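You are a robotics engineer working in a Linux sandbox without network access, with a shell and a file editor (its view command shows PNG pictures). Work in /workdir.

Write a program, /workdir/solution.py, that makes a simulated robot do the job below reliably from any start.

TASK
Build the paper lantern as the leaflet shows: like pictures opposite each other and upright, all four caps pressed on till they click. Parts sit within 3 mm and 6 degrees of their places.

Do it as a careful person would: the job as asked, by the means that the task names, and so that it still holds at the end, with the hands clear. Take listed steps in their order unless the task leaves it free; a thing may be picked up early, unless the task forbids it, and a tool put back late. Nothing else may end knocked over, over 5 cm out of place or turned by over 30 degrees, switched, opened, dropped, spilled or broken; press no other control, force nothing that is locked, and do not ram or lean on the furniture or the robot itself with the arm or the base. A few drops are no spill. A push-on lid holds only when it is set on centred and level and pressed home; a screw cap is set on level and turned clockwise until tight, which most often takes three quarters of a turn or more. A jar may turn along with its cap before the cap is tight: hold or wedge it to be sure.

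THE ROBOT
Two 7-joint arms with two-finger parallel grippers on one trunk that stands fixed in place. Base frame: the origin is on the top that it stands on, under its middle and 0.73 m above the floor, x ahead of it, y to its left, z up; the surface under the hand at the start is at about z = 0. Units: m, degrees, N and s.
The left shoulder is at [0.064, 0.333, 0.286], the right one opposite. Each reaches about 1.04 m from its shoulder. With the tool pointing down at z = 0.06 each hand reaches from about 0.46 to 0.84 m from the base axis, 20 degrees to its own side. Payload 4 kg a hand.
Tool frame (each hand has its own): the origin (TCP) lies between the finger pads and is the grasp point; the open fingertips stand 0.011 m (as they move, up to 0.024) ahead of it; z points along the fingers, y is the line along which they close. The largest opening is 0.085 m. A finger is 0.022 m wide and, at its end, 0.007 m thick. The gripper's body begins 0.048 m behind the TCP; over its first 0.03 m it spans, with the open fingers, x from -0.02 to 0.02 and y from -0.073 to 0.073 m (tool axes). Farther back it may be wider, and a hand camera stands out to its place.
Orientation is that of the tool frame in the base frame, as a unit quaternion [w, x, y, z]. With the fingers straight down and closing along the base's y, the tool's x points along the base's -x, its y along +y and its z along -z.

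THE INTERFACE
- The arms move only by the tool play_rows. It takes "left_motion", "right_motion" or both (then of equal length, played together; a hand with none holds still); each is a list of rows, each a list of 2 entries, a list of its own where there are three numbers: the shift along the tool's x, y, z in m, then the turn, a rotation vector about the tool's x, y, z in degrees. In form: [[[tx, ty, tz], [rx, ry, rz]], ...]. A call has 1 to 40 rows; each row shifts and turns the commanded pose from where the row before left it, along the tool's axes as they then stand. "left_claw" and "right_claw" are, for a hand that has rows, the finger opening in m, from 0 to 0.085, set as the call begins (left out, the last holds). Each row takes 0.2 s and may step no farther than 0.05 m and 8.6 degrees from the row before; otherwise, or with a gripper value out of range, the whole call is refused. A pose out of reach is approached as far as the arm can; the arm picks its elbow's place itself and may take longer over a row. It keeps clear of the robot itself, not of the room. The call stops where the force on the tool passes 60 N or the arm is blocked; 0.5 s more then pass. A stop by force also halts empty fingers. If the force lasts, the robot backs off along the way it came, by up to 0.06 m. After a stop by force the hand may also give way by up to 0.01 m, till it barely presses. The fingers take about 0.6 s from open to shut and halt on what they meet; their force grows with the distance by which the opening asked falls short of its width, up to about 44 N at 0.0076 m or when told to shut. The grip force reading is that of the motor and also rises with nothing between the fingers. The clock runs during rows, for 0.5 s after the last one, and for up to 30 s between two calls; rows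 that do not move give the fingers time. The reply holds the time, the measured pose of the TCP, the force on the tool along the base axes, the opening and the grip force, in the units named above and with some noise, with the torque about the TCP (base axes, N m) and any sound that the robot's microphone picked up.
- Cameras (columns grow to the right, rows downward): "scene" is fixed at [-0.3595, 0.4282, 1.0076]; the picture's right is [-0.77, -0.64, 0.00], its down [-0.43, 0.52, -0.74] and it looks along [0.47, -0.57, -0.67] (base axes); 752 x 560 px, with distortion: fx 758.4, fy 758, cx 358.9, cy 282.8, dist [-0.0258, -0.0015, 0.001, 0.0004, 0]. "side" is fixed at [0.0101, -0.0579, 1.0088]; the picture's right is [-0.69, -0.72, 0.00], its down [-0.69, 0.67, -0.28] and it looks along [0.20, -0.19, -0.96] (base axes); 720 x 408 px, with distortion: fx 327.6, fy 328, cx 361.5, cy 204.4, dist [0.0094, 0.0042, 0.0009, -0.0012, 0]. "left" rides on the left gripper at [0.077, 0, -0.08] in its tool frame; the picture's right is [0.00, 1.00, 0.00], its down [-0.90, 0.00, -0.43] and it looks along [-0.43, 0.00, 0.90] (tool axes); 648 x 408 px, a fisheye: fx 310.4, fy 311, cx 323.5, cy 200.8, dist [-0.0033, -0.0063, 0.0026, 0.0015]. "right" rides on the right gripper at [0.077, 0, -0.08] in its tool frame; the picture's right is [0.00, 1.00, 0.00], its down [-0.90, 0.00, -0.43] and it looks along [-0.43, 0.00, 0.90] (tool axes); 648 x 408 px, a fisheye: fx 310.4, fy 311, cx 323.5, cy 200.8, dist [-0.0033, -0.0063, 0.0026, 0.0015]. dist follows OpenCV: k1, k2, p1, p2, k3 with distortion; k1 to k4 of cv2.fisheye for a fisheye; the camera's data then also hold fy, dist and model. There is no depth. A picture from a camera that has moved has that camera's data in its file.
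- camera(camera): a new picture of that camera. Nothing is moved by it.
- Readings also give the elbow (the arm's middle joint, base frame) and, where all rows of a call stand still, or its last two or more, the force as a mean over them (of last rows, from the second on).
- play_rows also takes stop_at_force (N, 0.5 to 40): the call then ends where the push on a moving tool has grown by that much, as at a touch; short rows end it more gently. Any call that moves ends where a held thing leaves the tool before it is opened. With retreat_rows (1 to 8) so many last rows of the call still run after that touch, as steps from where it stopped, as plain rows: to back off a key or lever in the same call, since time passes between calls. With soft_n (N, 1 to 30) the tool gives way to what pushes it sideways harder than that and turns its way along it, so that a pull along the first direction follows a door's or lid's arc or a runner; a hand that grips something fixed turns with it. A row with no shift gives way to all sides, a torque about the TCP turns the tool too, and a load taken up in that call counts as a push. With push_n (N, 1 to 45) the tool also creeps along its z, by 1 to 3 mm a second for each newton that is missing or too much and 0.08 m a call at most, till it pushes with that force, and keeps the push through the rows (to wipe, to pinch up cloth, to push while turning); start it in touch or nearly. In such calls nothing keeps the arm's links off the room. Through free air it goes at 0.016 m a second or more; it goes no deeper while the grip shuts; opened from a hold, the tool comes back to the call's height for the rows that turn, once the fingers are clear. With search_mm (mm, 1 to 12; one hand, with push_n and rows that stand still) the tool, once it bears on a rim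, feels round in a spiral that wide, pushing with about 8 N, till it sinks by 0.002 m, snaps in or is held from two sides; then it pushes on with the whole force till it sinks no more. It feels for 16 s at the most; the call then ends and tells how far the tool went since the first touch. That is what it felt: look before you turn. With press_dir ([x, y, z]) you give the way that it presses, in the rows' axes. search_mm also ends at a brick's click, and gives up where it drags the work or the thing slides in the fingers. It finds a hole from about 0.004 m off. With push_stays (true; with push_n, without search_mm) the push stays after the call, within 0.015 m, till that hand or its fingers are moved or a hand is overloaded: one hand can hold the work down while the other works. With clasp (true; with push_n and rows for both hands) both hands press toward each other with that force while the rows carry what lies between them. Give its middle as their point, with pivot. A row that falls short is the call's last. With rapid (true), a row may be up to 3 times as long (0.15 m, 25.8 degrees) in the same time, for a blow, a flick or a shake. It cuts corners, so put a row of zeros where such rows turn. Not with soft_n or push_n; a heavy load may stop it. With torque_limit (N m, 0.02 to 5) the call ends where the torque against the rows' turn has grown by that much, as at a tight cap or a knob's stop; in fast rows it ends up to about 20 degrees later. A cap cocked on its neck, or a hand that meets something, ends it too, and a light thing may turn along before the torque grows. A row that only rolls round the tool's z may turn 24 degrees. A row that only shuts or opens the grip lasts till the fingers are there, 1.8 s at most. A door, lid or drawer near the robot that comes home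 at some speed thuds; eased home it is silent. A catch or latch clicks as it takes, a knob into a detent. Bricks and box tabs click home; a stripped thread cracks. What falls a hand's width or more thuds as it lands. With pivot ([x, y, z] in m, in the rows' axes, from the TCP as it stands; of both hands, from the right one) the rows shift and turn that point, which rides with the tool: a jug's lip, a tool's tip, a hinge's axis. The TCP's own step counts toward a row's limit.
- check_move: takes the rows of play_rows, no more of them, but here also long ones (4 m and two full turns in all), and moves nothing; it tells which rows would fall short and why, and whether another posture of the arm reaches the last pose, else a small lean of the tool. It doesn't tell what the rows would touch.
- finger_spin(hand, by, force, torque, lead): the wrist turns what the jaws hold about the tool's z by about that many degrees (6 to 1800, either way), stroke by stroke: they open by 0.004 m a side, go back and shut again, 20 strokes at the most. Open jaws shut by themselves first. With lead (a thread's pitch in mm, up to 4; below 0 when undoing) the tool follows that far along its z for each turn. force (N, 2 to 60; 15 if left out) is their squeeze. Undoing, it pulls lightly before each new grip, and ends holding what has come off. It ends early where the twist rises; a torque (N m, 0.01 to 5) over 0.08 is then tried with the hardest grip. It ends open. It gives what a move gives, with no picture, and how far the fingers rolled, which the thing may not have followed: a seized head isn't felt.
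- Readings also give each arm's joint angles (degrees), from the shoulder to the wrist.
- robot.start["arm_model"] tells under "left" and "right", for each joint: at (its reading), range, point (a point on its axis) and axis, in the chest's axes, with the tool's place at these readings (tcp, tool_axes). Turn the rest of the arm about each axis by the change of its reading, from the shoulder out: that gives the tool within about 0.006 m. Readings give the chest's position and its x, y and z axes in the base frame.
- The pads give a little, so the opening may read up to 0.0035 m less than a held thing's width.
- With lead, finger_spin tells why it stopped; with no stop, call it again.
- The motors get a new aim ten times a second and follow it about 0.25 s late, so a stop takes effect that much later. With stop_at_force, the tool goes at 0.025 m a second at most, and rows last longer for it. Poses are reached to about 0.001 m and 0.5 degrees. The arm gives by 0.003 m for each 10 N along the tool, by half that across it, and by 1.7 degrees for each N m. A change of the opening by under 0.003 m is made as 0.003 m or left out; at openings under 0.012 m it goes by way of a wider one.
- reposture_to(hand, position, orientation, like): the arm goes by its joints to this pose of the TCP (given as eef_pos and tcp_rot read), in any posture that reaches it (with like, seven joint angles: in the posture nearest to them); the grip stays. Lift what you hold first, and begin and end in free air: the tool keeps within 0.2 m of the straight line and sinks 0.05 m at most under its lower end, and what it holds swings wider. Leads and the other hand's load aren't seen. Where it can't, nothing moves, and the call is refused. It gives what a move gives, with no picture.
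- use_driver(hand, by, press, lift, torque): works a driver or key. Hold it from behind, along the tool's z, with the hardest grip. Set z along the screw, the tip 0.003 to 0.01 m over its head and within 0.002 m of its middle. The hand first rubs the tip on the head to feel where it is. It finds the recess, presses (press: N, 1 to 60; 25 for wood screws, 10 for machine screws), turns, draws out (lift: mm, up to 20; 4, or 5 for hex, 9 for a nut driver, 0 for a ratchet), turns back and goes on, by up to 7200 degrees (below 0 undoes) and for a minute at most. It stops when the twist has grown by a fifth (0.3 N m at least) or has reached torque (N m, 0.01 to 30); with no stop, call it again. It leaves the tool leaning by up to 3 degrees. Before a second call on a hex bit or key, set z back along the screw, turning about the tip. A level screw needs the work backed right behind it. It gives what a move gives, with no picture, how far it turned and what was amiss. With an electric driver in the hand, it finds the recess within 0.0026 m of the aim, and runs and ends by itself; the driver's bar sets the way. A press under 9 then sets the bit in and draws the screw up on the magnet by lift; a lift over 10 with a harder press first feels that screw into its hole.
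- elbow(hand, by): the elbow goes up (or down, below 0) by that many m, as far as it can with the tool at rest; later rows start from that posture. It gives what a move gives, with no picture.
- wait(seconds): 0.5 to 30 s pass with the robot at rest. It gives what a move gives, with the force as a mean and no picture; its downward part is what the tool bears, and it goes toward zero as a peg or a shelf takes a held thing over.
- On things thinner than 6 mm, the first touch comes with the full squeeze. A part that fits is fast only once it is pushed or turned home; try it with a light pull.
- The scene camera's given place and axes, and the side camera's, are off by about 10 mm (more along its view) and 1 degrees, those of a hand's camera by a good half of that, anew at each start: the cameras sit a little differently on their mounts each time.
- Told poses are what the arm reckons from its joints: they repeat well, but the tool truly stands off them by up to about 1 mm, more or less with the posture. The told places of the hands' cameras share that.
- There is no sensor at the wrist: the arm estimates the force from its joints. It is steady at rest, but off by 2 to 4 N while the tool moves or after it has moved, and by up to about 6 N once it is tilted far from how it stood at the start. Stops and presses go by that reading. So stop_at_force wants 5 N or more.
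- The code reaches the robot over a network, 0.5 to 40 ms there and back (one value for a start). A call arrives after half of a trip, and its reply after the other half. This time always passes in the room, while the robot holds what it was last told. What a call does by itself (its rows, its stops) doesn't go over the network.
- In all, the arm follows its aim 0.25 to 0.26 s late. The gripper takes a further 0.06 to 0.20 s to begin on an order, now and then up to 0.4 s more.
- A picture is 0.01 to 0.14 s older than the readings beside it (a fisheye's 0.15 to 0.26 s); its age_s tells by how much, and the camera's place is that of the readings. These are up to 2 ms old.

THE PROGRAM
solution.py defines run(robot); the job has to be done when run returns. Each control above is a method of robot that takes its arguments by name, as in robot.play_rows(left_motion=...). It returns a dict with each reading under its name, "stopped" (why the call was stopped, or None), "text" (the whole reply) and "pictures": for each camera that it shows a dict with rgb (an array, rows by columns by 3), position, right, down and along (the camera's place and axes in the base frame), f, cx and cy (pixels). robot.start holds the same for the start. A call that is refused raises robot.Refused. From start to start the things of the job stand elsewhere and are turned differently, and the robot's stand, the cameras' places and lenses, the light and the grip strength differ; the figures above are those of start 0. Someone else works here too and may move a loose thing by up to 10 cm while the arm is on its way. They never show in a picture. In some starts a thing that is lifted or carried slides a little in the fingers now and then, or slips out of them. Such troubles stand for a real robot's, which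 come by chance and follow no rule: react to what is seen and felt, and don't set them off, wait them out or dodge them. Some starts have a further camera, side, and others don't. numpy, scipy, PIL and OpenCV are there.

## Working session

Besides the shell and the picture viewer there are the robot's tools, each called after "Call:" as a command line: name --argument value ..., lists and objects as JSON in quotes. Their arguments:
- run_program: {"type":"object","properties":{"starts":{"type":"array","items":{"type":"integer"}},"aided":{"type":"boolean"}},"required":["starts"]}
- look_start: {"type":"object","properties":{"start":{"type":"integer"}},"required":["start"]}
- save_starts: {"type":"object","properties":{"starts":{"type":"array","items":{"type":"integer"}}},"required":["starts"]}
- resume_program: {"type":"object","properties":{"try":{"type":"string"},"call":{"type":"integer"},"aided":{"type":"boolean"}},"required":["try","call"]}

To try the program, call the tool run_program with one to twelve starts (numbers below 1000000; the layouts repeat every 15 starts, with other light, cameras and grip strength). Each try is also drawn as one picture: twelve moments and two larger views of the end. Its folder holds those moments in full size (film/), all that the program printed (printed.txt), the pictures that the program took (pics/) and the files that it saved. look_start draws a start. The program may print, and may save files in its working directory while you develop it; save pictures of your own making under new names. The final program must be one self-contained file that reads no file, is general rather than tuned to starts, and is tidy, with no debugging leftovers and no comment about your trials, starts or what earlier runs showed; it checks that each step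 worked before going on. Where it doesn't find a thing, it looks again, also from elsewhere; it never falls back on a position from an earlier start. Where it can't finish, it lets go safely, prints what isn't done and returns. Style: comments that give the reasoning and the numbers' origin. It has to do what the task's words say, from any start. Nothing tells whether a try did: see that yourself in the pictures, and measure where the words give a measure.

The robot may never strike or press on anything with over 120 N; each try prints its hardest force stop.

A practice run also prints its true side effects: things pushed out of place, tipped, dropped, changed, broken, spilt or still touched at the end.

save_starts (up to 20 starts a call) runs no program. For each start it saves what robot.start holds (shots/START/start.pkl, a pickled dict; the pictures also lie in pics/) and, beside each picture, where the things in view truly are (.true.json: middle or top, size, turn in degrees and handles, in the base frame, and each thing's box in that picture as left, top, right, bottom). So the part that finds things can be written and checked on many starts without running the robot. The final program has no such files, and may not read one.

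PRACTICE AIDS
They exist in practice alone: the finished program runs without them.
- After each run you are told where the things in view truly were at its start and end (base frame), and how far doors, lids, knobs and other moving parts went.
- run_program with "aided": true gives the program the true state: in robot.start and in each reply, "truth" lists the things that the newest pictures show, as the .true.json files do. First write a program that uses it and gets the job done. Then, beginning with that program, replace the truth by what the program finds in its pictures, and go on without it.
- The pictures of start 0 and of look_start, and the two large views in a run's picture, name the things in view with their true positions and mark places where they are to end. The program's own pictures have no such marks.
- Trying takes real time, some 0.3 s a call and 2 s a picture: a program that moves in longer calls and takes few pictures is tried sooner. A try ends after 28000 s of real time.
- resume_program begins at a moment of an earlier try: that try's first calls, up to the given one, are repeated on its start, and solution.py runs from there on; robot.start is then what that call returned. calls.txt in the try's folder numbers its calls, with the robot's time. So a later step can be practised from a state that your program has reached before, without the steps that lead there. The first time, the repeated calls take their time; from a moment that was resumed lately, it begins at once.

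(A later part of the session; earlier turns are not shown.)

```bash
cd /workdir && dev/build.sh && cp solution.py dev/solution_ctx_start.py && awk 'length>120' src/*.py | wc -l && cat src/30_vision.py
```

```text
0
# ----------------------------------------------------------------------------------------- seeing

# Every picture sets its own exposure and white balance, so colours are taken relative to the blue
# table in the same picture, as logarithms: lightness, warmth (red over blue) and greenness.
# Each range is (starts, full, full, ends) and was read off pictures under many lights.
ANY = (-99, -98, 98, 99)
COLOURS = {
    'table': ((-1.6, -1.2, 0.3, 0.5), (-0.45, -0.3, 0.18, 0.32), (-0.12, -0.07, 0.07, 0.12)),
    'brown': ((-99, -98, -0.45, -0.25), (0.3, 0.48, 0.92, 1.06), (-0.25, -0.18, 0.0, 0.04)),
    'hole': ((-99, -98, -1.35, -1.0), ANY, ANY),
    'orange': ((-1.8, -1.4, 0.05, 0.25), (0.88, 1.04, 1.6, 1.9), (-0.16, -0.1, 0.03, 0.08)),
    'wood': ((-1.2, -0.7, 98, 99), (0.3, 0.45, 1.1, 1.3), (-0.045, -0.01, 0.16, 0.22)),
    'white': ((-0.35, 0.05, 98, 99), (0.18, 0.3, 0.62, 0.74), (-0.12, -0.07, 0.08, 0.13)),
    'toadstool': ((-2.5, -2.0, 0.1, 0.4), (0.9, 1.15, 98, 99), (-99, -98, -0.25, -0.13)),
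    'flame': ((-1.5, -1.0, 98, 99), (0.7, 1.0, 98, 99), ANY),
    'fir': ((-2.8, -2.3, -0.1, 0.2), (-0.4, -0.2, 0.7, 0.9), (0.12, 0.22, 98, 99)),
}
SHADING = (0.03, 0.08)      # change of brightness from pixel to pixel that is above the grain, and that is an edge
COARSE = 4          # masks are worked out on every fourth pixel


def sample(image, pixels):
    """Values of an image at fractional pixels (rows, columns, 2). Masks are kept in bytes and read 0 to 1."""
    values = cv2.remap(image, pixels.astype(np.float32), None, cv2.INTER_LINEAR, borderMode=cv2.BORDER_CONSTANT)
    return values / np.float32(255) if image.dtype == np.uint8 else values


class View:
    """One picture of a hand's fisheye camera.

    told is where the arm reckons the camera to be; the hand's mount error comes on top of that.
    robot_balls are the parts of the robot that may stand in the picture.
    """

    def __init__(self, picture, hand, robot_balls):
        self.hand, self.robot_balls, self.rgb = hand, robot_balls, picture['rgb']
        self.told = shift(*picture['position'])
        self.told[:3, :3] = Rotation.from_matrix(
            np.array([picture['right'], picture['down'], picture['along']]).T).as_matrix()
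        self.focus = np.array([picture['f'], picture['fy']])
        self.centre = np.array([picture['cx'], picture['cy']])
        self.bend = np.r_[np.array(picture['dist'])[::-1], 1]
        rows, columns = self.rgb.shape[:2]
        self.grid = np.stack(np.meshgrid(np.arange(0, columns, COARSE), np.arange(0, rows, COARSE)), -1) + 1.5
        self.grid_local = np.float32(self.rays(self.grid).reshape(-1, 3) @ self.pose[:3, :3])
        self.clear = self.not_robot()
        smooth = cv2.GaussianBlur(self.rgb.astype(np.float32), (0, 0), 0.7) + 4      # 4 tames the grain in the dark
        blue = np.where(self.clear > 127, smooth[..., 2] - smooth[..., 0], 0)
        table = blue > max(0.6 * np.percentile(blue, 98), 6)
        self.useful = table.mean() > 0.015
        self.image = smooth / (np.median(smooth[table], 0) if self.useful else np.float32((110, 136, 154)))
        self.masks = {}

    @property
    def pose(self):
        return self.told @ self.hand.mount

    @property
    def eye(self):
        return place_of(self.pose)

    def pixels(self, points):
        local = (points - self.eye) @ self.pose[:3, :3]
        side = np.hypot(local[..., 0], local[..., 1]) + 1e-12
        angle = np.minimum(np.arctan2(side, local[..., 2]), 1.5)
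        return local[..., :2] * (angle * np.polyval(self.bend, angle ** 2) / side)[..., None] * self.focus + self.centre

    def rays(self, pixels):
        flat = (pixels - self.centre) / self.focus
        angle = bent = length(flat)
        for _ in range(4):
            angle = bent / np.polyval(self.bend, angle ** 2)
        local = np.concatenate([unit(flat) * np.sin(angle)[..., None], np.cos(angle)[..., None]], -1)
        return local @ self.pose[:3, :3].T

    @property
    def grid_rays(self):
        return self.grid_local @ np.float32(self.pose[:3, :3].T)

    def enlarge(self, coarse):
        mask = cv2.resize(np.uint8(coarse.reshape(self.grid.shape[:2]) * 255), None, fx=COARSE, fy=COARSE)
        return mask[:len(self.rgb), :self.rgb.shape[1]]

    def not_robot(self):
        """Mask of where the picture shows the room: not the robot, and not the black rim round the lens."""
        toward = self.robot_balls[:, :3] - self.eye
        reach = (toward ** 2).sum(1) - (self.robot_balls[:, 3] + self.hand.doubt) ** 2
        hidden = (self.grid_rays @ np.float32(toward[reach > 0]).T > np.sqrt(reach[reach > 0])).any(-1)
        return self.enlarge(~hidden & (length(self.grid - self.centre).ravel() < 0.97 * self.centre[0]))

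    def colour(self, name):
        """Mask of the pixels that have a colour, or one of a tuple of colours."""
        if isinstance(name, tuple) and name not in self.masks:
            self.masks[name] = np.max([self.colour(one) for one in name], 0)
        if name not in self.masks:
            red, green, blue = np.moveaxis(np.log(self.image), -1, 0)
            features = (red + green + blue) / 3, red - blue, green - (red + blue) / 2
            mask = np.prod([np.interp(f, span, (0, 1, 1, 0)) for f, span in zip(features, COLOURS[name])], 0)
            if name == 'brown':         # its shaded sides are too dark to show much hue
                mask = np.maximum(mask, np.interp(features[0], (-1.6, -1.2), (1, 0))
                                  * np.interp(features[1], (0.2, 0.35), (0, 1)))
            self.masks[name] = np.uint8(mask * 255)
        return self.masks[name]

    def unexplained(self, things, table=None):
        """Mask of where the picture shows neither the robot nor one of these things, nor what is off the table."""
        shown = cast(self.eye, self.grid_rays, things)[1] < 0
        if table is not None:
            shown &= cast(self.eye, self.grid_rays, [table])[1] >= 0
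        return np.minimum(self.clear, cv2.erode(self.enlarge(shown), np.ones((5, 5))))

    def sees(self, points, things):
        """Whether points on the surface of these things are in sight."""
        toward = points - self.eye
        free = cast(self.eye, unit(toward), things)[0] > length(toward) - 0.002
        return free & (sample(self.clear, self.pixels(points)[None])[0] > 0.9)


def pieces_of(things):
    return [(thing, solid) for thing in things for solid in thing.solids]


def cast(eye, rays, things):
    """For each ray: how far off the first solid is, and its number in pieces_of (-1 for none)."""
    depth, first = np.full(len(rays), np.inf), np.full(len(rays), -1)
    for number, (thing, solid) in enumerate(pieces_of(things)):
        toward = place_of(thing.pose @ solid.frame) - eye
        reach = toward @ toward - solid.half @ solid.half
        near = np.flatnonzero(rays @ toward > (np.sqrt(reach) if reach > 0 else -np.inf))
        if len(near):
            normals = solid.faces[:, :3] @ thing.pose[:3, :3].T
            outside = normals @ (eye - thing.place) + solid.faces[:, 3]
            closing = rays[near] @ normals.T
            crossing = -outside / np.where(closing == 0, 1e-12, closing)
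            enters = np.where(closing < 0, crossing, -np.inf).max(1)
            leaves = np.where(closing >= 0, crossing, np.inf).min(1)
            hit = (0 < enters) & (enters < np.minimum(leaves, depth[near]))
            depth[near[hit]], first[near[hit]] = enters[hit], number
    return depth, first


def outline(view, group, things, spacing=3.0):
    """Points on the outlines of a group of things where the picture should change colour.

    Gives the points, the outward normals in the picture and the colours within and without. A cap that
    has strayed may lie on the crown or the base, from which only its shading sets it off.
    """
    pieces, eye = pieces_of(things), view.eye
    points, normals, numbers = [], [], []
    for number, (thing, solid) in enumerate(pieces):
        if thing not in group or solid.colour == 'flame':
            continue
        corners = carry(thing.pose, solid.points)
        ahead = unit(unit(corners - eye).mean(0))
        depth = (corners - eye) @ ahead
        if depth.min() < 0.005:
            continue
        across = unit(np.cross(ahead, view.pose[:3, 0]))
        flat = (corners - eye) @ np.array([np.cross(across, ahead), across]).T / depth[:, None]
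        ring = corners[ConvexHull(flat, qhull_options='QJ').vertices]
        sides = np.roll(ring, -1, 0) - ring
        marks = np.r_[0, np.cumsum(length(view.pixels(ring + sides) - view.pixels(ring)) + 1e-9)]
        at = np.interp(np.arange(spacing / 2, marks[-1], spacing), marks, np.arange(len(marks)))
        side = at.astype(int)
        along = ring[side] + sides[side] * (at - side)[:, None]
        tangent = unit(view.pixels(along + 1e-4 * unit(sides[side])) - view.pixels(along))
        points.append(along)
        normals.append(np.c_[tangent[:, 1], -tangent[:, 0]])
        numbers.append(np.full(len(along), number))
    if not points:
        return np.zeros((0, 3)), np.zeros((0, 2)), np.zeros((2, 0), str)
    points, normals, numbers = np.vstack(points), np.vstack(normals), np.concatenate(numbers)
    probes = view.pixels(points) + normals * np.array([-0.7, 1.0, 3.0])[:, None, None]
    depth, first = (a.reshape(3, -1) for a in cast(eye, view.rays(probes).reshape(-1, 3), things))
    colours = np.array([solid.colour for _, solid in pieces] + ['table'])
    distance = length(points - eye)
    shown = (first[0] == numbers) & (depth[1:] > distance - 0.004).all(0) & (sample(view.clear, probes) > 0.9).all(0)
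    owners = np.array([thing for thing, _ in pieces] + [None])
    shaded = np.array([thing.kind == 'cap' and thing.strayed for thing, _ in pieces])[numbers]
    shown &= ((colours[first[1:]] != colours[numbers]) | shaded & (owners[first[1:]] != owners[numbers])).all(0)
    return points[shown], normals[shown], colours[np.array([numbers, first[2]])[:, shown]]


def edges(view, points, normals, colours, reach):
    """Across each outline point: offsets in pixels, and how much each looks like the edge.

    An edge is a peak of the colour gradient at which the colour within gives way to the one without.
    """
    steps = np.arange(-reach - 3, reach + 3.1, 0.5)
    lines = view.pixels(points)[:, None] + steps[:, None] * normals[:, None]
    profile, (own, other) = sample(view.image, lines), np.zeros((2,) + lines.shape[:2])
    for masks, names in zip((own, other), colours):
        for name in np.unique(names):
            masks[names == name] = sample(view.colour(name), lines[names == name])
    slope = length(np.roll(profile, -1, 1) - np.roll(profile, 1, 1))
    before, after = np.roll(slope, 1, 1), np.roll(slope, -1, 1)
    peak = (slope > before) & (slope >= after)
    offsets = steps + 0.25 * (before - after) / np.where(peak, before + after - 2 * slope, -1)

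    def within(mask):
        return np.maximum(np.roll(mask, 3, 1), np.roll(mask, 5, 1))

    change = within(own - other) - np.minimum(np.roll(own - other, -3, 1), np.roll(own - other, -5, 1))
    strength = np.clip(change, 0, 1) * (0.35 + 0.65 * within(own)) * slope / (slope + 0.05)
    shading = np.interp(slope / (length(profile) + 0.1), SHADING, (0, 0.6)) * within(own)
    strength = peak * np.where(np.equal(*colours)[:, None], shading, strength)
    return offsets[:, 6:-6], (strength * (sample(view.clear, lines) > 0.9))[:, 6:-6]


def filling(views, group, things):
    """Of the pixels in which a group of things should show, the share that has their colours, and their number."""
    owners, right, total = np.array([thing for thing, _ in pieces_of(things)]), 0.0, 0.0
    for view in views:
        near = np.flatnonzero(cast(view.eye, view.grid_rays, group)[1] >= 0)
        shown = owners[cast(view.eye, view.grid_rays[near], things)[1]]
        for thing in set(group) & set(shown):
            pixels = view.grid.reshape(1, -1, 2)[:, near[shown == thing]]
            clear = sample(view.clear, pixels)
            right, total = right + (clear * sample(view.colour(thing.shades), pixels)).sum(), total + clear.sum()
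    return right / max(total, 1), total * COARSE ** 2


def sensitivity(view, points, normals, frame):
    """Pixels that each point moves along its normal per shift and turn (radians) of a frame."""
    here = view.pixels(points)
    push = np.stack([((view.pixels(points + 1e-5 * axis) - here) * normals).sum(1) / 1e-5
                     for axis in frame[:3, :3].T], 1)
    return np.c_[push, np.cross(carry(inverse(frame), points), push)]


# How far things may be off, along and about the axes of a frame.
FLAT = (0.01, 0.01, 0, 0, 0, 6)         # on the table
FREE = (0.01, 0.01, 0.01, 8, 8, 8)      # lying on other things
STEADY = (0.002, 0.002, 0, 0, 0, 1)     # on the table, and seen before
MOUNT = (0.006, 0.006, 0.01, 1, 1, 1)   # a hand's camera, by the robot's description
BLUR = 0.5      # pixels by which an edge may seem to lie too far out or in
WORTH = 0.3     # of one outline point, against an error of one pixel: neighbours share their errors
FEW = 6         # so many outline points tell as much as no evidence
SPECK = 400     # so few pixels of a thing tell nothing about it


class Guess:
    """Things that move together and may be off by spread; the frame's axes are the table's unless given.

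    A fit leaves here how many points of their outline are in sight, and the share that met an edge.
    """

    def __init__(self, things, spread=FLAT, frame=None):
        self.things, self.spread = things, spread
        self.local = inverse(things[0].pose) @ (shift(*things[0].middle) if frame is None else frame)
        self.points, self.share = 0, 0.0

    @property
    def frame(self):
        return self.things[0].pose @ self.local


def fit(views, guesses, things, reach=8, hands=()):
    """Moves the guessed things until their outlines lie on the edges in the pictures.

    Edges are sought within reach pixels. The mounts of the cameras of hands are fitted too, and so
    is the width that blur adds to each outline, which would else pass for nearness.
    Gives the first guess back.
    """
    spreads = np.array([guess.spread for guess in guesses] + [MOUNT] * len(hands), float)
    spreads = np.c_[spreads[:, :3], np.radians(spreads[:, 3:]), np.full(len(spreads), BLUR)]
    total = np.zeros(spreads.shape)
    for reach in (reach, max(3, reach // 2), 3):
        found = []
        for view, (number, guess) in itertools.product(views, enumerate(guesses)):
            points, normals, colours = outline(view, guess.things, things)
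            if len(points):
                moves = np.zeros((len(points),) + spreads.shape)
                moves[:, number, :6], moves[:, number, 6] = sensitivity(view, points, normals, guess.frame), 1
                if view.hand in hands:
                    moves[:, len(guesses) + hands.index(view.hand), :6] = -sensitivity(view, points, normals, view.pose)
                found.append(((moves * spreads).reshape(len(points), -1), *edges(view, points, normals, colours, reach),
                              np.full(len(points), number)))
        if not found:
            return guesses[0]
        moves, offsets, strength, numbers = (np.concatenate(column) for column in zip(*found))
        step, each = np.zeros(spreads.size), np.arange(len(moves))
        for width in np.repeat(np.geomspace(reach / 1.5, 0.7, 6), 2):
            weights = strength / (1 + ((offsets - (moves @ step)[:, None]) / width) ** 2) ** 2
            best = weights.argmax(1)
            weight = weights[each, best] * WORTH
            step = np.linalg.solve(moves.T @ (moves * weight[:, None]) + np.eye(len(step)),
                                   moves.T @ (weight * offsets[each, best]) - total.ravel())
        total[:, :6] += step.reshape(spreads.shape)[:, :6]
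        changes = step.reshape(spreads.shape) * spreads
        for guess, change in zip(guesses, changes):
            move_group(guess.things, guess.frame @ nudge(change) @ inverse(guess.local))
        for hand, change in zip(hands, changes[len(guesses):]):
            hand.mount = hand.mount @ nudge(change)
    met = ((strength > 0.2) & (np.abs(offsets - (moves @ step)[:, None]) < 1.3)).any(1)
    for number, guess in enumerate(guesses):
        guess.points = (numbers == number).sum()
        guess.share = met[numbers == number].sum() / max(1, guess.points)
    return guesses[0]


def agreement(views, guess, things):
    """How well a fitted guess agrees with the pictures, from 0 to 1.

    A thing in its true place reaches 0.55 or more. Where little of its outline stands out, its
    colour has to speak alone.
    """
    share = (guess.share * guess.points + 0.8 * FEW) / (guess.points + FEW)
    return share * filling(views, guess.things, things)[0]


def best_fit(views, group, things, ways, frame=None, bonus=0.1, enough=0.8):
    """Fits a group in several ways, keeps the best and gives its agreement.

    A way is a start pose for the group's first thing, a spread and a reach. The first way is the
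    likeliest: it is kept if it agrees well enough, or unless another agrees better by bonus.
    """
    results = []
    for start, spread, reach in ways:
        move_group(group, start)
        guess = fit(views, [Guess(group, spread, frame)], things, reach)
        results.append((agreement(views, guess, things), group[0].pose))
        if results[0][0] > enough:
            break
    score, pose = max(results, key=lambda result: result[0] + bonus * (result is results[0]))
    move_group(group, pose)
    return score


class Map:
    """Pictures laid onto level planes, to search for things whose place is not known."""

    def __init__(self, views, known, middle, radius, cell=0.004, table=None):
        self.views, self.cell, self.layers = [view for view in views if view.useful], cell, {}
        self.open = [view.unexplained(known, table) for view in self.views]
        steps = np.arange(-radius, radius + cell / 2, cell)
        self.places = np.stack(np.meshgrid(middle[0] + steps, middle[1] + steps), -1)

    def layer(self, colour, height):
        """Share of the views that show this colour at each cell; near views count more."""
        if (colour, height) not in self.layers:
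            points = np.dstack([self.places, np.full(self.places.shape[:2], height)])
            seen, total = (0.02 if colour == 'table' else 0.0), 0.025        # hidden cells are most likely table
            for view, mask in zip(self.views, self.open):
                pixels = view.pixels(points)
                weight = sample(mask, pixels) * (0.4 / length(points - view.eye)) ** 3
                seen, total = seen + weight * sample(view.colour(colour), pixels), total + weight
            self.layers[colour, height] = (np.zeros(points.shape[:2]) + seen / total).astype(np.float32)
        return self.layers[colour, height]

    def table(self):
        """The table as a thing: the smallest rectangle round the largest patch that was seen to have its colour."""
        _, patches, sizes, _ = cv2.connectedComponentsWithStats(np.uint8(self.layer(('table',), 0.0) > 0.7))
        patch = self.places[patches == 1 + sizes[1:, cv2.CC_STAT_AREA].argmax()]
        middle, size, yaw = cv2.minAreaRect(np.float32(patch))
        return Thing('table', on_table(*middle, yaw), solids=[block((*size, FILM), (0, 0, -FILM), 'table')])

    def bare_spots(self):
        """Places with only table within 0.07 m, those nearest to the middle of the map first."""
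        size = 2 * round(0.07 / self.cell) + 1
        spots = self.places[cv2.blur(self.layer('table', 0.0), (size, size)) > 0.7]
        return spots[np.argsort(length(spots - self.places.mean((0, 1))))]

    def candidates(self, group, count):
        """Best poses for a group of things that is modelled at the origin, with their scores.

        A cut through a solid has the solid's colour from every side, so cuts at a few heights
        make the pattern; a band of table round it tells a thing from a part of a larger one.
        """
        pieces = [(thing, solid) for thing, solid in pieces_of(group) if solid.colour != 'flame' and not solid.mark]
        corners = [carry(thing.pose, solid.points) for thing, solid in pieces]
        size = int(length(np.vstack(corners)[:, :2]).max() / self.cell) + 8
        fine = np.stack(np.meshgrid(*[(np.arange(-3 * size - 1, 3 * size + 2)) * self.cell / 3] * 2), -1)
        cuts = {}
        for colour in {solid.colour for _, solid in pieces}:
            heights = np.concatenate([c[:, 2] for c, (_, solid) in zip(corners, pieces) if solid.colour == colour])
            for share in (0.3, 0.8) if np.ptp(heights) > 0.04 else (0.7,):
                height = round(heights.min() + share * np.ptp(heights), 3)
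                points = np.dstack([fine, np.full(fine.shape[:2], height)])
                cuts[colour, height] = np.any([solid.holds(carry(inverse(thing.pose), points))
                                               for thing, solid in pieces if solid.colour == colour], 0)
        footprint = np.zeros(fine.shape[:2], np.uint8)
        for c in corners:
            if c[:, 2].min() < 0.005:
                cv2.fillConvexPoly(footprint, cv2.convexHull(np.int32(c[:, :2] * 3 / self.cell + 3 * size + 1.5)), 1)
        away = cv2.distanceTransform(1 - footprint, cv2.DIST_L2, 5) / 3
        cuts['table', 0.0] = (away > 1.5) & (away < 5)
        yaws = np.arange(0, PERIODS.get(group[0].kind, 1), np.degrees(1.5 / size))
        best, best_yaw = np.zeros(self.places.shape[:2]), np.zeros(self.places.shape[:2])
        for yaw in yaws:
            spin, score = cv2.getRotationMatrix2D((3 * size + 1,) * 2, -yaw, 1), 1
            for key, cut in cuts.items():
                pattern = cv2.resize(cv2.warpAffine(np.float32(cut), spin, cut.shape), (2 * size + 1,) * 2,
                                     interpolation=cv2.INTER_AREA)
                match = cv2.matchTemplate(np.pad(self.layer(*key), size), pattern / pattern.sum(), cv2.TM_CCORR)
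                score = score * np.maximum(match, 0) ** (2 if key[0] == 'table' else 1)
            best_yaw[score > best] = yaw
            best = np.maximum(best, score)
        found = []
        for _ in range(count):
            at = np.unravel_index(best.argmax(), best.shape)
            found.append((on_table(*self.places[at], best_yaw[at]), best[at] ** (1 / len(cuts))))
            best[length(self.places - self.places[at]) < max(0.018, 0.3 * size * self.cell)] = 0
        return found

    def landings(self, thing, things, top, count=3):
        """Likeliest poses of a thing that fell, on the table or on other things, below the height top.

        Chance poses are let down onto the model and scored by the colour that they take in, less
        that round them; the best are varied by less and less.
        """
        chance, core, cell = np.random.default_rng(0), thing.core(), self.cell
        hull = np.vstack([solid.points[::1 + 2 * solid.round] for solid in thing.solids] + [core])
        halo = core[chance.integers(len(core), size=800)] + 0.02 * unit(chance.normal(size=(800, 3)))
        halo = halo[gaps_to([Thing(thing.kind, np.eye(4))], halo, 0, table=False) > 0.008][:len(core)]
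        shades = tuple(shade for shade in thing.shades if shade != 'hole')
        volume = np.dstack([self.layer(shades, height) for height in np.arange(cell / 2, top, cell)])
        eye = np.r_[self.places.mean((0, 1)), 50.0]
        downward = unit(np.c_[self.places.reshape(-1, 2), np.zeros(volume[..., 0].size)] - eye)
        ground = np.maximum(0, eye[2] + cast(eye, downward, things)[0] * downward[:, 2]).reshape(volume.shape[:2])

        def cells(points):
            at = np.int32((points - np.r_[self.places[0, 0] - cell / 2, 0]) / cell)[..., (1, 0, 2)]
            return tuple(np.moveaxis(np.clip(at, 0, np.array(volume.shape) - 1), -1, 0))

        volume *= np.arange(cell / 2, top, cell) > ground[..., None]
        found = []
        for _ in range(count):
            weights = cv2.blur(volume.max(2), (3, 3)).clip(0).ravel().astype(float) ** 6 + 1e-12
            seeds = self.places.reshape(-1, 2)[chance.choice(weights.size, 3000, p=weights / weights.sum())]
            turns = Rotation.from_quat(chance.normal(size=(len(seeds), 4)))
            turns = Rotation.from_matrix([flattened(m) if n % 3 else m for n, m in enumerate(turns.as_matrix())])
            places = seeds - turns.apply(core[chance.integers(len(core), size=len(seeds))] - core.mean(0))[:, :2]
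            for spread in np.geomspace(1, 0.1, 7):
                points = (np.vstack([hull, halo]) - core.mean(0)) @ np.swapaxes(turns.as_matrix(), 1, 2)
                points[..., :2] += places[:, None]
                heights = (ground[cells(points)[:2]] - points[..., 2])[:, :len(hull)].max(1)
                points[..., 2] += heights[:, None]
                shown = volume[cells(points[:, len(hull) - len(core):])]
                scores = shown[:, :len(core)].mean(1) - 0.5 * shown[:, len(core):].mean(1)
                best = np.argsort(-scores)[:60]
                pose = shift(*places[best[0]], heights[best[0]]) @ nudge(np.r_[0, 0, 0, turns[best[0]].as_rotvec()])
                noise = chance.normal(size=(60, 30, 5)) * (np.arange(30) > 0)[:, None] * spread
                noise = noise.reshape(-1, 5) * (0.008, 0.008, 0.1, 0.1, 0.2)
                turns = Rotation.from_rotvec(noise[:, 2:]) * turns[best.repeat(30)]
                places = places[best.repeat(30)] + noise[:, :2]
            found.append(pose @ shift(*-core.mean(0)))
            volume[length(self.places - pose[:2, 3]) < 0.6 * np.ptp(core, axis=0).max() + 0.01] = 0
        return found
```

```bash
cd /workdir && cat dev/trace.py dev/resume.py dev/drop.py dev/exp4.py dev/common.py; cat dev/judge.py
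```

```text
# ===== development tracing =====
import pickle as _pk, time as _tm, sys as _sys
np.set_printoptions(precision=3, suppress=True, linewidth=220)
_LOG = {'shots': [], 'truth': None, 't0': _tm.time(), 'log': open('log.txt', 'w')}
def _wrap(cls, name, after):
    f = getattr(cls, name)
    def g(*a, **k):
        r = f(*a, **k); after(r, *a, **k); return r
    setattr(cls, name, g)
class _Spy:
    def __init__(s, r): s.r = r; s.start = r.start; s.Refused = r.Refused; s.n = 0; s.last = r.start
    def __getattr__(s, name):
        def f(**k):
            s.n += 1
            try: r = getattr(s.r, name)(**k)
            except s.r.Refused as e: print('  REFUSED', name, e); raise
            if r.get('truth'): _LOG['truth'] = r['truth']
            if name == 'camera':
                d = dict(r['pictures'][k['camera']]); cell = _LOG.get('cell')
                d.update(cam=k['camera'], truth=r.get('truth'), n=s.n, state={a: b for a, b in s.last.items() if a not in ('pictures', 'truth', 'text')},
                         tag='/'.join(_sys._getframe(i).f_code.co_name for i in (3, 4)),
                         things=[(t.kind, t.pose.copy(), t.picture, cell.things.index(t.host) if t.host in cell.things else None) for t in cell.things], mounts=[h.mount.copy() for h in cell.hands],
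                         held=[None if h.held is None else cell.things.index(h.held) for h in cell.hands])
                d.pop('rgb'); d['file'] = 'pics/%03d_%s.png' % (s.n, k['camera']); _LOG['shots'].append(d)
            elif name == 'check_move':
                if 'every row is in reach' not in r['text']: print('  [%d] CHECK' % s.n, r['text'][:420].replace('\n', ' | '), 'joints', s.last[list(k)[0].split('_')[0] + '_joint angles'])
            else:
                s.last = r
                h = k.get('hand') or list(k)[0].split('_')[0]
                if h in ('left', 'right'):
                    rows = k.get(h + '_motion') or []; tot = np.sum([x[0] for x in rows], 0) * 1e3 if rows else ''
                    T = next(x for x in _LOG['cell'].hands if x.side == h); _LOG['cell'].readings = r
                    print(s.n, '%.1f' % r['time_s'], h[0], '<'.join(_sys._getframe(i).f_code.co_name for i in range(3, 8) if _sys._getframe(i).f_code.co_name[0] != '<' and _sys._getframe(i).f_code.co_name != 'play'), len(rows), np.round(tot, 1) if rows else '', k.get(h + '_claw', ''), '->', r[h + '_eef_pos'], 'lean %.1f yaw %.1f' % (lean_of(T.tool), yaw_of(T.tool)),
                          'F', r[h + '_contact_force'], 'op', r[h + '_opening'], r[h + '_grasp_force'], 'q', np.round(r[h + '_joint angles']).astype(int).tolist(), r['stopped'] or '', file=_LOG['log'])
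                ex = [l[:110] for l in r['text'].split('\n') if not l.startswith(('left_', 'right_', 'chest', 'time_s', 'stopped', 'head pan')) and 'joints allow a turn' not in l]
                if r['stopped'] or ex:
                    h = k.get('hand') or list(k)[0].split('_')[0]
                    print('  [%d] t=%.1f %s' % (s.n, r['time_s'], name), (r['stopped'] or '')[:60], ex, r[h + '_eef_pos'], 'F', r[h + '_contact_force'], r[h + '_opening'], r[h + '_grasp_force'])
            return r
        return f
_wrap(Cell, '__init__', lambda r, s, robot: _LOG.update(cell=s))
_NAMES = {'base': 'base', 'candle': 'candle', 'post': 'grooved', 'panel': ' panel', 'crown': 'crown', 'cap': 'cap', 'leaflet': 'leaflet', 'panel rack': 'panel rack'}
def _vs(t):
    L = [x for x in _LOG['truth'] or [] if _NAMES.get(t.kind, '?') in x['name']]
    if not L: return ''
    x = min(L, key=lambda x: length(np.array(x['centre']) - t.middle))
    per = {'base': 90, 'crown': 90, 'post': 360, 'leaflet': 360, 'cap': 1, 'candle': 1}.get(t.kind, 180)
    return 'err %s %.1f t%s %s' % (((t.middle - x['centre']) * 1e3).round(1), wrap(yaw_of(t.pose) - x['yaw'], per), x['tilt'], x['name'].split()[0] if t.kind == 'panel' else '')
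_best_fit = best_fit
def best_fit(views, group, things, ways, *a, **k):
    old = group[0].middle, group[0].pose
    r = _best_fit(views, group, things, ways, *a, **k)
    who = _sys._getframe(1).f_code.co_name
    if who in ('verify', 'try_at'):
        f = _sys._getframe(2)
        while f.f_code.co_name[0] == '<': f = f.f_back
        who = f.f_code.co_name
    print('    [%d] %s %s(%d) %.2f by %s %.1f %s' % (_LOG['spy'].n, who, group[0].kind, len(group), r, ((group[0].middle - old[0]) * 1e3).round(1), apart(old[1], group[0].pose)[1], _vs(group[0])))
    return r
_choose = Builder.choose
def _chosen(*a, **k):
    t = _tm.process_time(); m = _choose(*a, **k)
    if m: print('MOVE [%d] t=%.0f %s %s %s to %s cost %.0f lean %.0f/%.0f cpu %.1f' % (_LOG['spy'].n, _LOG['spy'].last['time_s'], m.hand.side, m.thing.kind, m.thing.place, m.seat.host.kind if m.seat.host else place_of(m.goal), m.cost, lean_of(m.thing.pose @ m.grip), lean_of(m.goal @ m.grip), _tm.process_time() - t))
    return m
Builder.choose = _chosen
def _after_cal(r, s, views):
    for h in s.hands: m = step_between(np.eye(4), h.mount); print('  mount', h.side, m[:3] * 1e3, np.degrees(m[3:]))
_wrap(Cell, 'calibrate', _after_cal)
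_run = run
def run(robot):
    _LOG['spy'] = _Spy(robot)
    try: _run(_LOG['spy'])
    finally:
        _LOG['log'].close(); _pk.dump(dict(shots=_LOG['shots'], truth=_LOG['truth']), open('shots.pkl', 'wb'))
        for x in _LOG['spy'].r.camera(camera='scene').get('truth') or []:
            print('END', x['name'], x['centre'], x['yaw'], x['tilt'])
        print('real time %.0f s, cpu %.0f s' % (_tm.time() - _LOG['t0'], _tm.process_time())); print(' ' * 3000)


# ===== development: go on from a saved model =====
def restored(robot, run, n):
    shots = _pk.load(open('/workdir/runs/%s/shots.pkl' % run, 'rb'))['shots']
    s = [x for x in shots if x['n'] <= n and x['cam'] != 'scene'][-1]
    start = dict(_pk.load(open('/workdir/shots/0/start.pkl', 'rb'))); start.update(robot.start); robot.start = start
    c = Cell(robot); c.readings = robot.last = robot.wait(seconds=0.5); T = []
    for k, p, pic, host in s['things']: t = Thing(k, p.copy()); t.picture = pic; T.append(t)
    c.things = T
    for t, x in zip(T, s['things']):
        if x[3] is not None: t.seat = Seat(T[x[3]], inverse(T[x[3]].pose) @ t.pose, 0.014); t.seat = c.seat_of(t) or t.seat
        t.strayed = t.pose[2, 2] < 0.95
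    for h, m in zip(c.hands, s['mounts']): h.mount = m.copy(); h.doubt = 0.003
    g = np.array([(x, y) for x in np.arange(0.1, 0.6, 0.02) for y in np.arange(-0.6, 0.6, 0.02)]); c.spots = g[np.argsort(length(g - (0.4, 0)))]
    return c
def _truth(name, far=0.02):
    return [(x['centre'], x['yaw'], x['tilt']) for x in _LOG['spy'].r.camera(camera='scene').get('truth') if name in x['name'] and x['tilt'] > 3]


# ===== development: let parts fall on purpose =====
import zlib as _zl
_DROP = {'rng': None, 'count': 0}
_play = Hand.play
def _dropping(self, rows, opening=None, **guards):
    if _DROP['rng'] is None:
        _DROP['rng'] = np.random.default_rng(_zl.crc32(str(self.cell.robot.start['left_joint angles']).encode() + self.cell.robot.start['pictures']['scene']['rgb'].tobytes()[:5000]))
    names = [_sys._getframe(i).f_code.co_name for i in (1, 2, 3)]
    if self.held is not None and names == ['travel', 'go', 'deliver'] and not self.held.strayed and _DROP['count'] < _MOST:
        kind = self.held.kind
        if _DROP['rng'].uniform() < _CHANCE.get(kind, 0):
            k = int(_DROP['rng'].uniform(0.05, 0.9) * len(rows)); _DROP['count'] += 1
            _play(self, rows[:k]) if k else None
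            print('NOTE dropping', kind, 'at', place_of(self.tool), 'call', _LOG['spy'].n)
            try: return _play(self, rows[k:k + 3] + [STILL] * 2, HANDLING[kind].width + 0.008)
            finally:
                _LOG['spy'].r.wait(seconds=2)
                print('NOTE lies', [(x['centre'], x['tilt']) for x in _LOG['spy'].r.camera(camera='scene').get('truth') or [] if _NAMES[kind] in x['name'] and 'rack' not in x['name'] and not any(length(t.middle - x['centre']) < 0.008 for t in self.cell.all(kind))])
    return _play(self, rows, opening, **guards)
Hand.play = _dropping


def _run(robot):
    cell = restored(robot, '030_start1002', 875)
    cell.table = Thing('table', on_table(0.408, -0.233, 45), solids=[block((0.742, 1.4, FILM), (0, 0, 0), 'table')]); cell.border = [border_of(cell.table)]
    for t in cell.things:
        if t.host is cell.base: cell.take_seat(t); t.built_in = t.kind != 'cap'
    b = Builder(cell)
    for cap in [c for c in cell.all('cap') if c.host is cell.base][:-1]: cap.built_in = True; b.clicked.append(cap)
    print([(t.kind, t.place, t.built_in) for t in cell.all('cap')])
    print(b.build())
import sys,pickle,json,glob,time,os; sys.path.insert(0,'/workdir'); sys.path.insert(0,'/workdir/dev')
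from solution import *
from mont import mont
np.set_printoptions(precision=3,suppress=True,linewidth=200)
NAMES={'lantern base':'base','battery candle':'candle','grooved post':'post','toadstool panel':'panel','fir panel':'panel','crown frame':'crown','post cap':'cap','panel rack':'panel rack','paper lantern leaflet':'leaflet'}
def truth_things(L,racks=True):
    T=[]
    for t in L:
        k=NAMES.get(t['name'])
        if not k: continue
        c=t['centre']; th=Thing(k,on_table(c[0],c[1],t['yaw'],c[2]-t['size'][2]/2 if k in('post','panel') or c[2]>0.04 and k!='leaflet' else 0))
        if k=='panel': th.picture=t['name'].split()[0]
        T.append(th)
    P=[t for t in T if t.kind=='post']
    if racks and len(P)==4:
        xy=np.array([p.place[:2] for p in P]); d=np.linalg.svd(xy-xy.mean(0))[2][0]
        T.append(Thing('post rack',on_table(*xy.mean(0),np.degrees(np.arctan2(d[1],d[0])))))
    return T
def seat_up(T):
    for t in T:
        R=[r for r in T if r.kind==t.kind+' rack']
        if R: t.seat=Seat(R[0],inverse(R[0].pose)@t.pose,SEATS[R[0].kind][t.kind][1])
    return T
def layout(s):
    seen={}
    files=[f for ss in range(s%15,60,15) for f in glob.glob(f'/workdir/shots/{ss}/pics/*.true.json')]
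    L=[t for f in files for t in json.load(open(f))['things']]
    for f in glob.glob('/workdir/dev/extra_truth/%d_*.json'%(s%15)): L+=json.load(open(f))
    for t in L:
        if not any(k[0]==t['name'] and np.linalg.norm(np.array(k[1])-t['centre'])<0.01 for k in seen): seen[(t['name'],tuple(t['centre']))]=t
    return truth_things(list(seen.values()))
def draw(view,things,scale=2,im=None,col=(255,0,255)):
    if im is None: im=cv2.resize(view.rgb,None,fx=scale,fy=scale,interpolation=cv2.INTER_CUBIC)[:,:,::-1].copy()
    for th in things:
        for s in th.solids:
            P=carry(th.pose,s.points); eye=place_of(view.pose); d=unit(P.mean(0)-eye); a=unit(np.cross(d,[0.3,0.5,0.8])); b=np.cross(d,a)
            r=P-eye; z=r@d
            if z.min()<=0.001: continue
            h=ConvexHull(np.c_[r@a/z,r@b/z]).vertices
            for i,j in zip(h,np.roll(h,1)):
                uv=view.pixels(np.linspace(P[i],P[j],8)); cv2.polylines(im,[np.int32(((uv+.5)*scale-.5)*16)],False,col,1,cv2.LINE_AA,4)
    return im
_m=pickle.load(open('/workdir/shots/0/start.pkl','rb'))
ARMS={k:Arm(_m['arm_model'][k],np.array(_m['chest position'])) for k in('left','right')}
class FakeHand:
    def __init__(s): s.mount=np.eye(4); s.doubt=0.007
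def tool_of(st,h):
    w,x,y,z=st[h+'_tcp_rot']; T=shift(*st[h+'_eef_pos']); T[:3,:3]=Rotation.from_quat([x,y,z,w]).as_matrix(); return T
def mkview(d,hands):
    h=d['cam']; st=d['state']; B=[]
    for k,a in ARMS.items():
        hb=hand_balls(st[k+'_opening']); p,r=a.balls(np.array(st[k+'_joint angles'])*a.signs,hb); p[:len(hb)]=carry(tool_of(st,k),hb[:,:3])
        B+=[np.c_[p,r],np.c_[np.linspace(a.foot,a.shoulder,8),np.full(8,0.05)]]
    for a,b,r in Room.MAST: B.append(np.c_[np.linspace(a,b,25),np.full(25,r)])
    return View(d,hands[h],np.vstack(B))
def classim(v):
    C={'table':(255,128,0),'brown':(0,0,255),'orange':(0,200,255),'wood':(0,255,0),'white':(255,0,255)}
    im=sum(v.colour(k)[...,None]/255*np.array(c) for k,c in C.items())
    return np.uint8(np.clip(im,0,255)*(0.3+0.7*v.clear[...,None]/255))
def full_layout(s):
    T=layout(s)
    if not any(t.kind=='panel rack' for t in T):
        P=[t for t in T if t.kind=='panel']; c=np.mean([p.place for p in P],0); T.append(Thing('panel rack',on_table(c[0],c[1],yaw_of(P[0].pose))))
    return seat_up(T)
PARK={'left':np.array([70,5,0,75,0,100,0.]),'right':np.array([-70,5,0,75,0,100,0.])}

class PlanHand:
    def __init__(s,side,T): s.side=side; s.arm=ARMS[side]; s.T=T; s.held=None; s.avoids=lambda t:False
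    def room(s,without=(),planning=True):
        o='left' if s.side=='right' else 'right'; P={'left':np.array([75,5,0,75,0,100,0.]),'right':np.array([-75,5,0,75,0,100,0.])}
        return Room(s.arm,[t for t in s.T if t not in without],ARMS[o],P[o])
def load(run):
    d=pickle.load(open(f'/workdir/runs/{run}/shots.pkl','rb'))
    F=sorted([f for f in os.listdir(f'/workdir/runs/{run}/pics') if f.endswith('.png') and not f.startswith('000')],key=lambda f:int(f.split('_')[0]))
    d['shots']=[s for s in d['shots'] if s['cam']!='scene']; F=[f for f in F if 'scene' not in f and 'side' not in f]; F=F[len(F)-len(d['shots']):]
    for s,f in zip(d['shots'],F): s['run']=run; s['file']='pics/'+f; assert s['cam'] in f,(s['n'],f)
    return {s['n']:s for s in d['shots'] if s['cam'] in('left','right')}
def shot(s):
    H={k:FakeHand() for k in('left','right')}
    for k,m in zip(H,s['mounts']): H[k].mount=m.copy(); H[k].doubt=0.003
    d=dict(s); d['rgb']=cv2.imread(f"/workdir/runs/{s['run']}/{s['file']}")[:,:,::-1].copy()
    T=[]
    for k,p,pic,host in s['things']: t=Thing(k,p.copy()); t.picture=pic; T.append(t)
    for t,x in zip(T,s['things']):
        if x[3] is not None: t.seat=Seat(T[x[3]],inverse(T[x[3]].pose)@t.pose,0.014)
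    return mkview(d,H),T
def dots(view,group,things,im,scale=2):
    p,n,c=outline(view,group,things)
    if len(p):
        off,st=edges(view,p,n,c,3); met=((st>0.2)&(np.abs(off)<1.3)).any(1)
        for uv,m in zip(view.pixels(p),met): cv2.circle(im,tuple(np.int32((uv+.5)*scale-.5).tolist()),1,(0,255,0) if m else (0,0,255),-1)
    return im
def cell_at(s):
    """A Cell with the model and readings of a saved shot; its robot cannot move."""
    class R: pass
    r=R(); r.start=dict(_m); r.start.update(s['state']); r.Refused=RuntimeError
    c=Cell(r); v,T=shot(s); c.things=T
    for h,m,k in zip(c.hands,s['mounts'],s['held']):
        h.mount=m.copy(); h.doubt=0.003
        if k is not None: h.held=T[k]; h.grip=inverse(T[k].pose)@h.tool
    for t in T:
        if t.host is not None: t.seat=c.seat_of(t) or t.seat
        t.strayed=t.pose[2,2]<0.95
    g=np.array([(x,y) for x in np.arange(0.1,0.6,0.02) for y in np.arange(-0.6,0.6,0.02)]); c.spots=g[np.argsort(length(g-(0.4,0)))]
    return c
def views_of(S,ns,c):
    H={h.side:h for h in c.hands}; V=[]
    for n in ns:
        d=dict(S[n]); d['rgb']=cv2.imread(f"/workdir/runs/{d['run']}/{d['file']}")[:,:,::-1].copy(); V.append(mkview(d,H))
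    return V
def table_of(S):
    ns=list(S); first=[n for n in ns if S[n]['tag'].endswith('fetch')]; c=cell_at(S[max(n for n in ns if n<first[0])])
    return Map(views_of(S,ns[:20],c),c.things,(0.3,0),1.1,0.01).table()
def plain_views(run,lo,hi,c):
    """Views of a run without trace: the arm is reckoned from the camera's pose."""
    V=[]
    for f in sorted(glob.glob(f'/workdir/runs/{run}/pics/*.json'),key=lambda f:int(os.path.basename(f).split('_')[0])):
        n,side=os.path.basename(f)[:-5].split('_')[:2]
        if lo<=int(n)<=hi and side in('left','right'):
            d=json.load(open(f)); d['rgb']=cv2.imread(f[:-5]+'.png')[:,:,::-1].copy(); h=[h for h in c.hands if h.side==side][0]
            cam=shift(*d['position']); cam[:3,:3]=np.array([d['right'],d['down'],d['along']]).T
            rel=shift(0.077,0,-0.08); a=np.radians(25.5); rel[:3,:3]=np.array([[0,1,0],[-np.cos(a),0,-np.sin(a)],[-np.sin(a),0,np.cos(a)]]).T
            tool=cam@inverse(rel); B=[]
            for x in c.hands:
                hb=hand_balls(0.085); p,r=x.arm.balls(x.arm.solve(tool) if x is h else x.parked,hb); B+=[np.c_[p,r],np.c_[np.linspace(x.arm.foot,x.arm.shoulder,8),np.full(8,0.05)]]
            for a,b,r in Room.MAST: B.append(np.c_[np.linspace(a,b,25),np.full(25,r)])
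            v=View(d,h,np.vstack(B)); v.n=int(n); V.append(v)
    return V
def laid_out(s):
    """The cell of a layout as it was known at the first fetch."""
    r,n,pose,half=pickle.load(open('/workdir/dev/lay/lay%d.pkl'%s,'rb')); c=cell_at(load(r)[n])
    c.table=Thing('table',pose,solids=[block((*(2*half[:2]),FILM),(0,0,-FILM),'table')]); c.border=[border_of(c.table,*c.all('leaflet'))]
    return c
"""Summarise a run folder from the END lines (aided) and the notable trace lines."""
import sys,glob,re,ast,numpy as np
def judge(E):
    B=[e for e in E if e[0]=='lantern base']
    if not B: return 'no truth'
    c,yaw=np.array(B[0][1]),np.radians(B[0][2]); R=np.array([[np.cos(yaw),np.sin(yaw)],[-np.sin(yaw),np.cos(yaw)]]); bad=[]; pics={}
    for n,p,y,t in E:
        l=R@(np.array(p[:2])-c[:2]); a=np.sort(np.abs(l)); z=p[2]
        want={'battery candle':(0,0,.052),'grooved post':(.058,.058,.097),'toadstool panel':(0,.058,.091),'fir panel':(0,.058,.091),'crown frame':(0,0,.163),'post cap':(.058,.058,.180)}.get(n)
        if not want: continue
        if np.hypot(*(a-want[:2]))>0.003 or abs(z-want[2])>0.0021 or (min(t,180-t) if n=='crown frame' else t)>4: bad.append((n,p,y,t))
        elif 'panel' in n: pics.setdefault(n,[]).append(l)
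        elif n=='grooved post':
            d=(np.degrees(np.arctan2(-l[1],-l[0]))+B[0][2]-45-y+180)%360-180
            if abs(d)>6: bad.append(('post yaw',round(d)))
    for n,L in pics.items():
        if len(L)==2 and np.linalg.norm(L[0]+L[1])>0.01: bad.append((n,'not opposite'))
    return 'OK' if not bad else 'BAD %d %s'%(len(bad),bad[:2])
for d in sorted(glob.glob('/workdir/runs/%s_*'%sys.argv[1]),key=lambda d:int(d.split('start')[-1])):
    L=open(d+'/printed.txt').read().split('\n'); E=[]
    for l in L:
        m=re.match(r'END (.*) (\[.*\]) (\S+) (\S+)',l)
        if m: E.append((m[1],ast.literal_eval(m[2]),float(m[3]),float(m[4])))
    print('==',d.split('/')[-1],judge(E),[l for l in L if l.startswith('real')])
    for l in L:
        if l.startswith(('Going','Not fin','Cannot','Not done','A ','The ','While','Trace','  REFUSED','NOTE')) or 'CHECK' in l or 'Error' in l or ('heard' in l and 'snap' not in l) or 'left the tool' in l or 'PRESS False' in l: print('   ',l[:int(sys.argv[2]) if len(sys.argv)>2 else 200])
```

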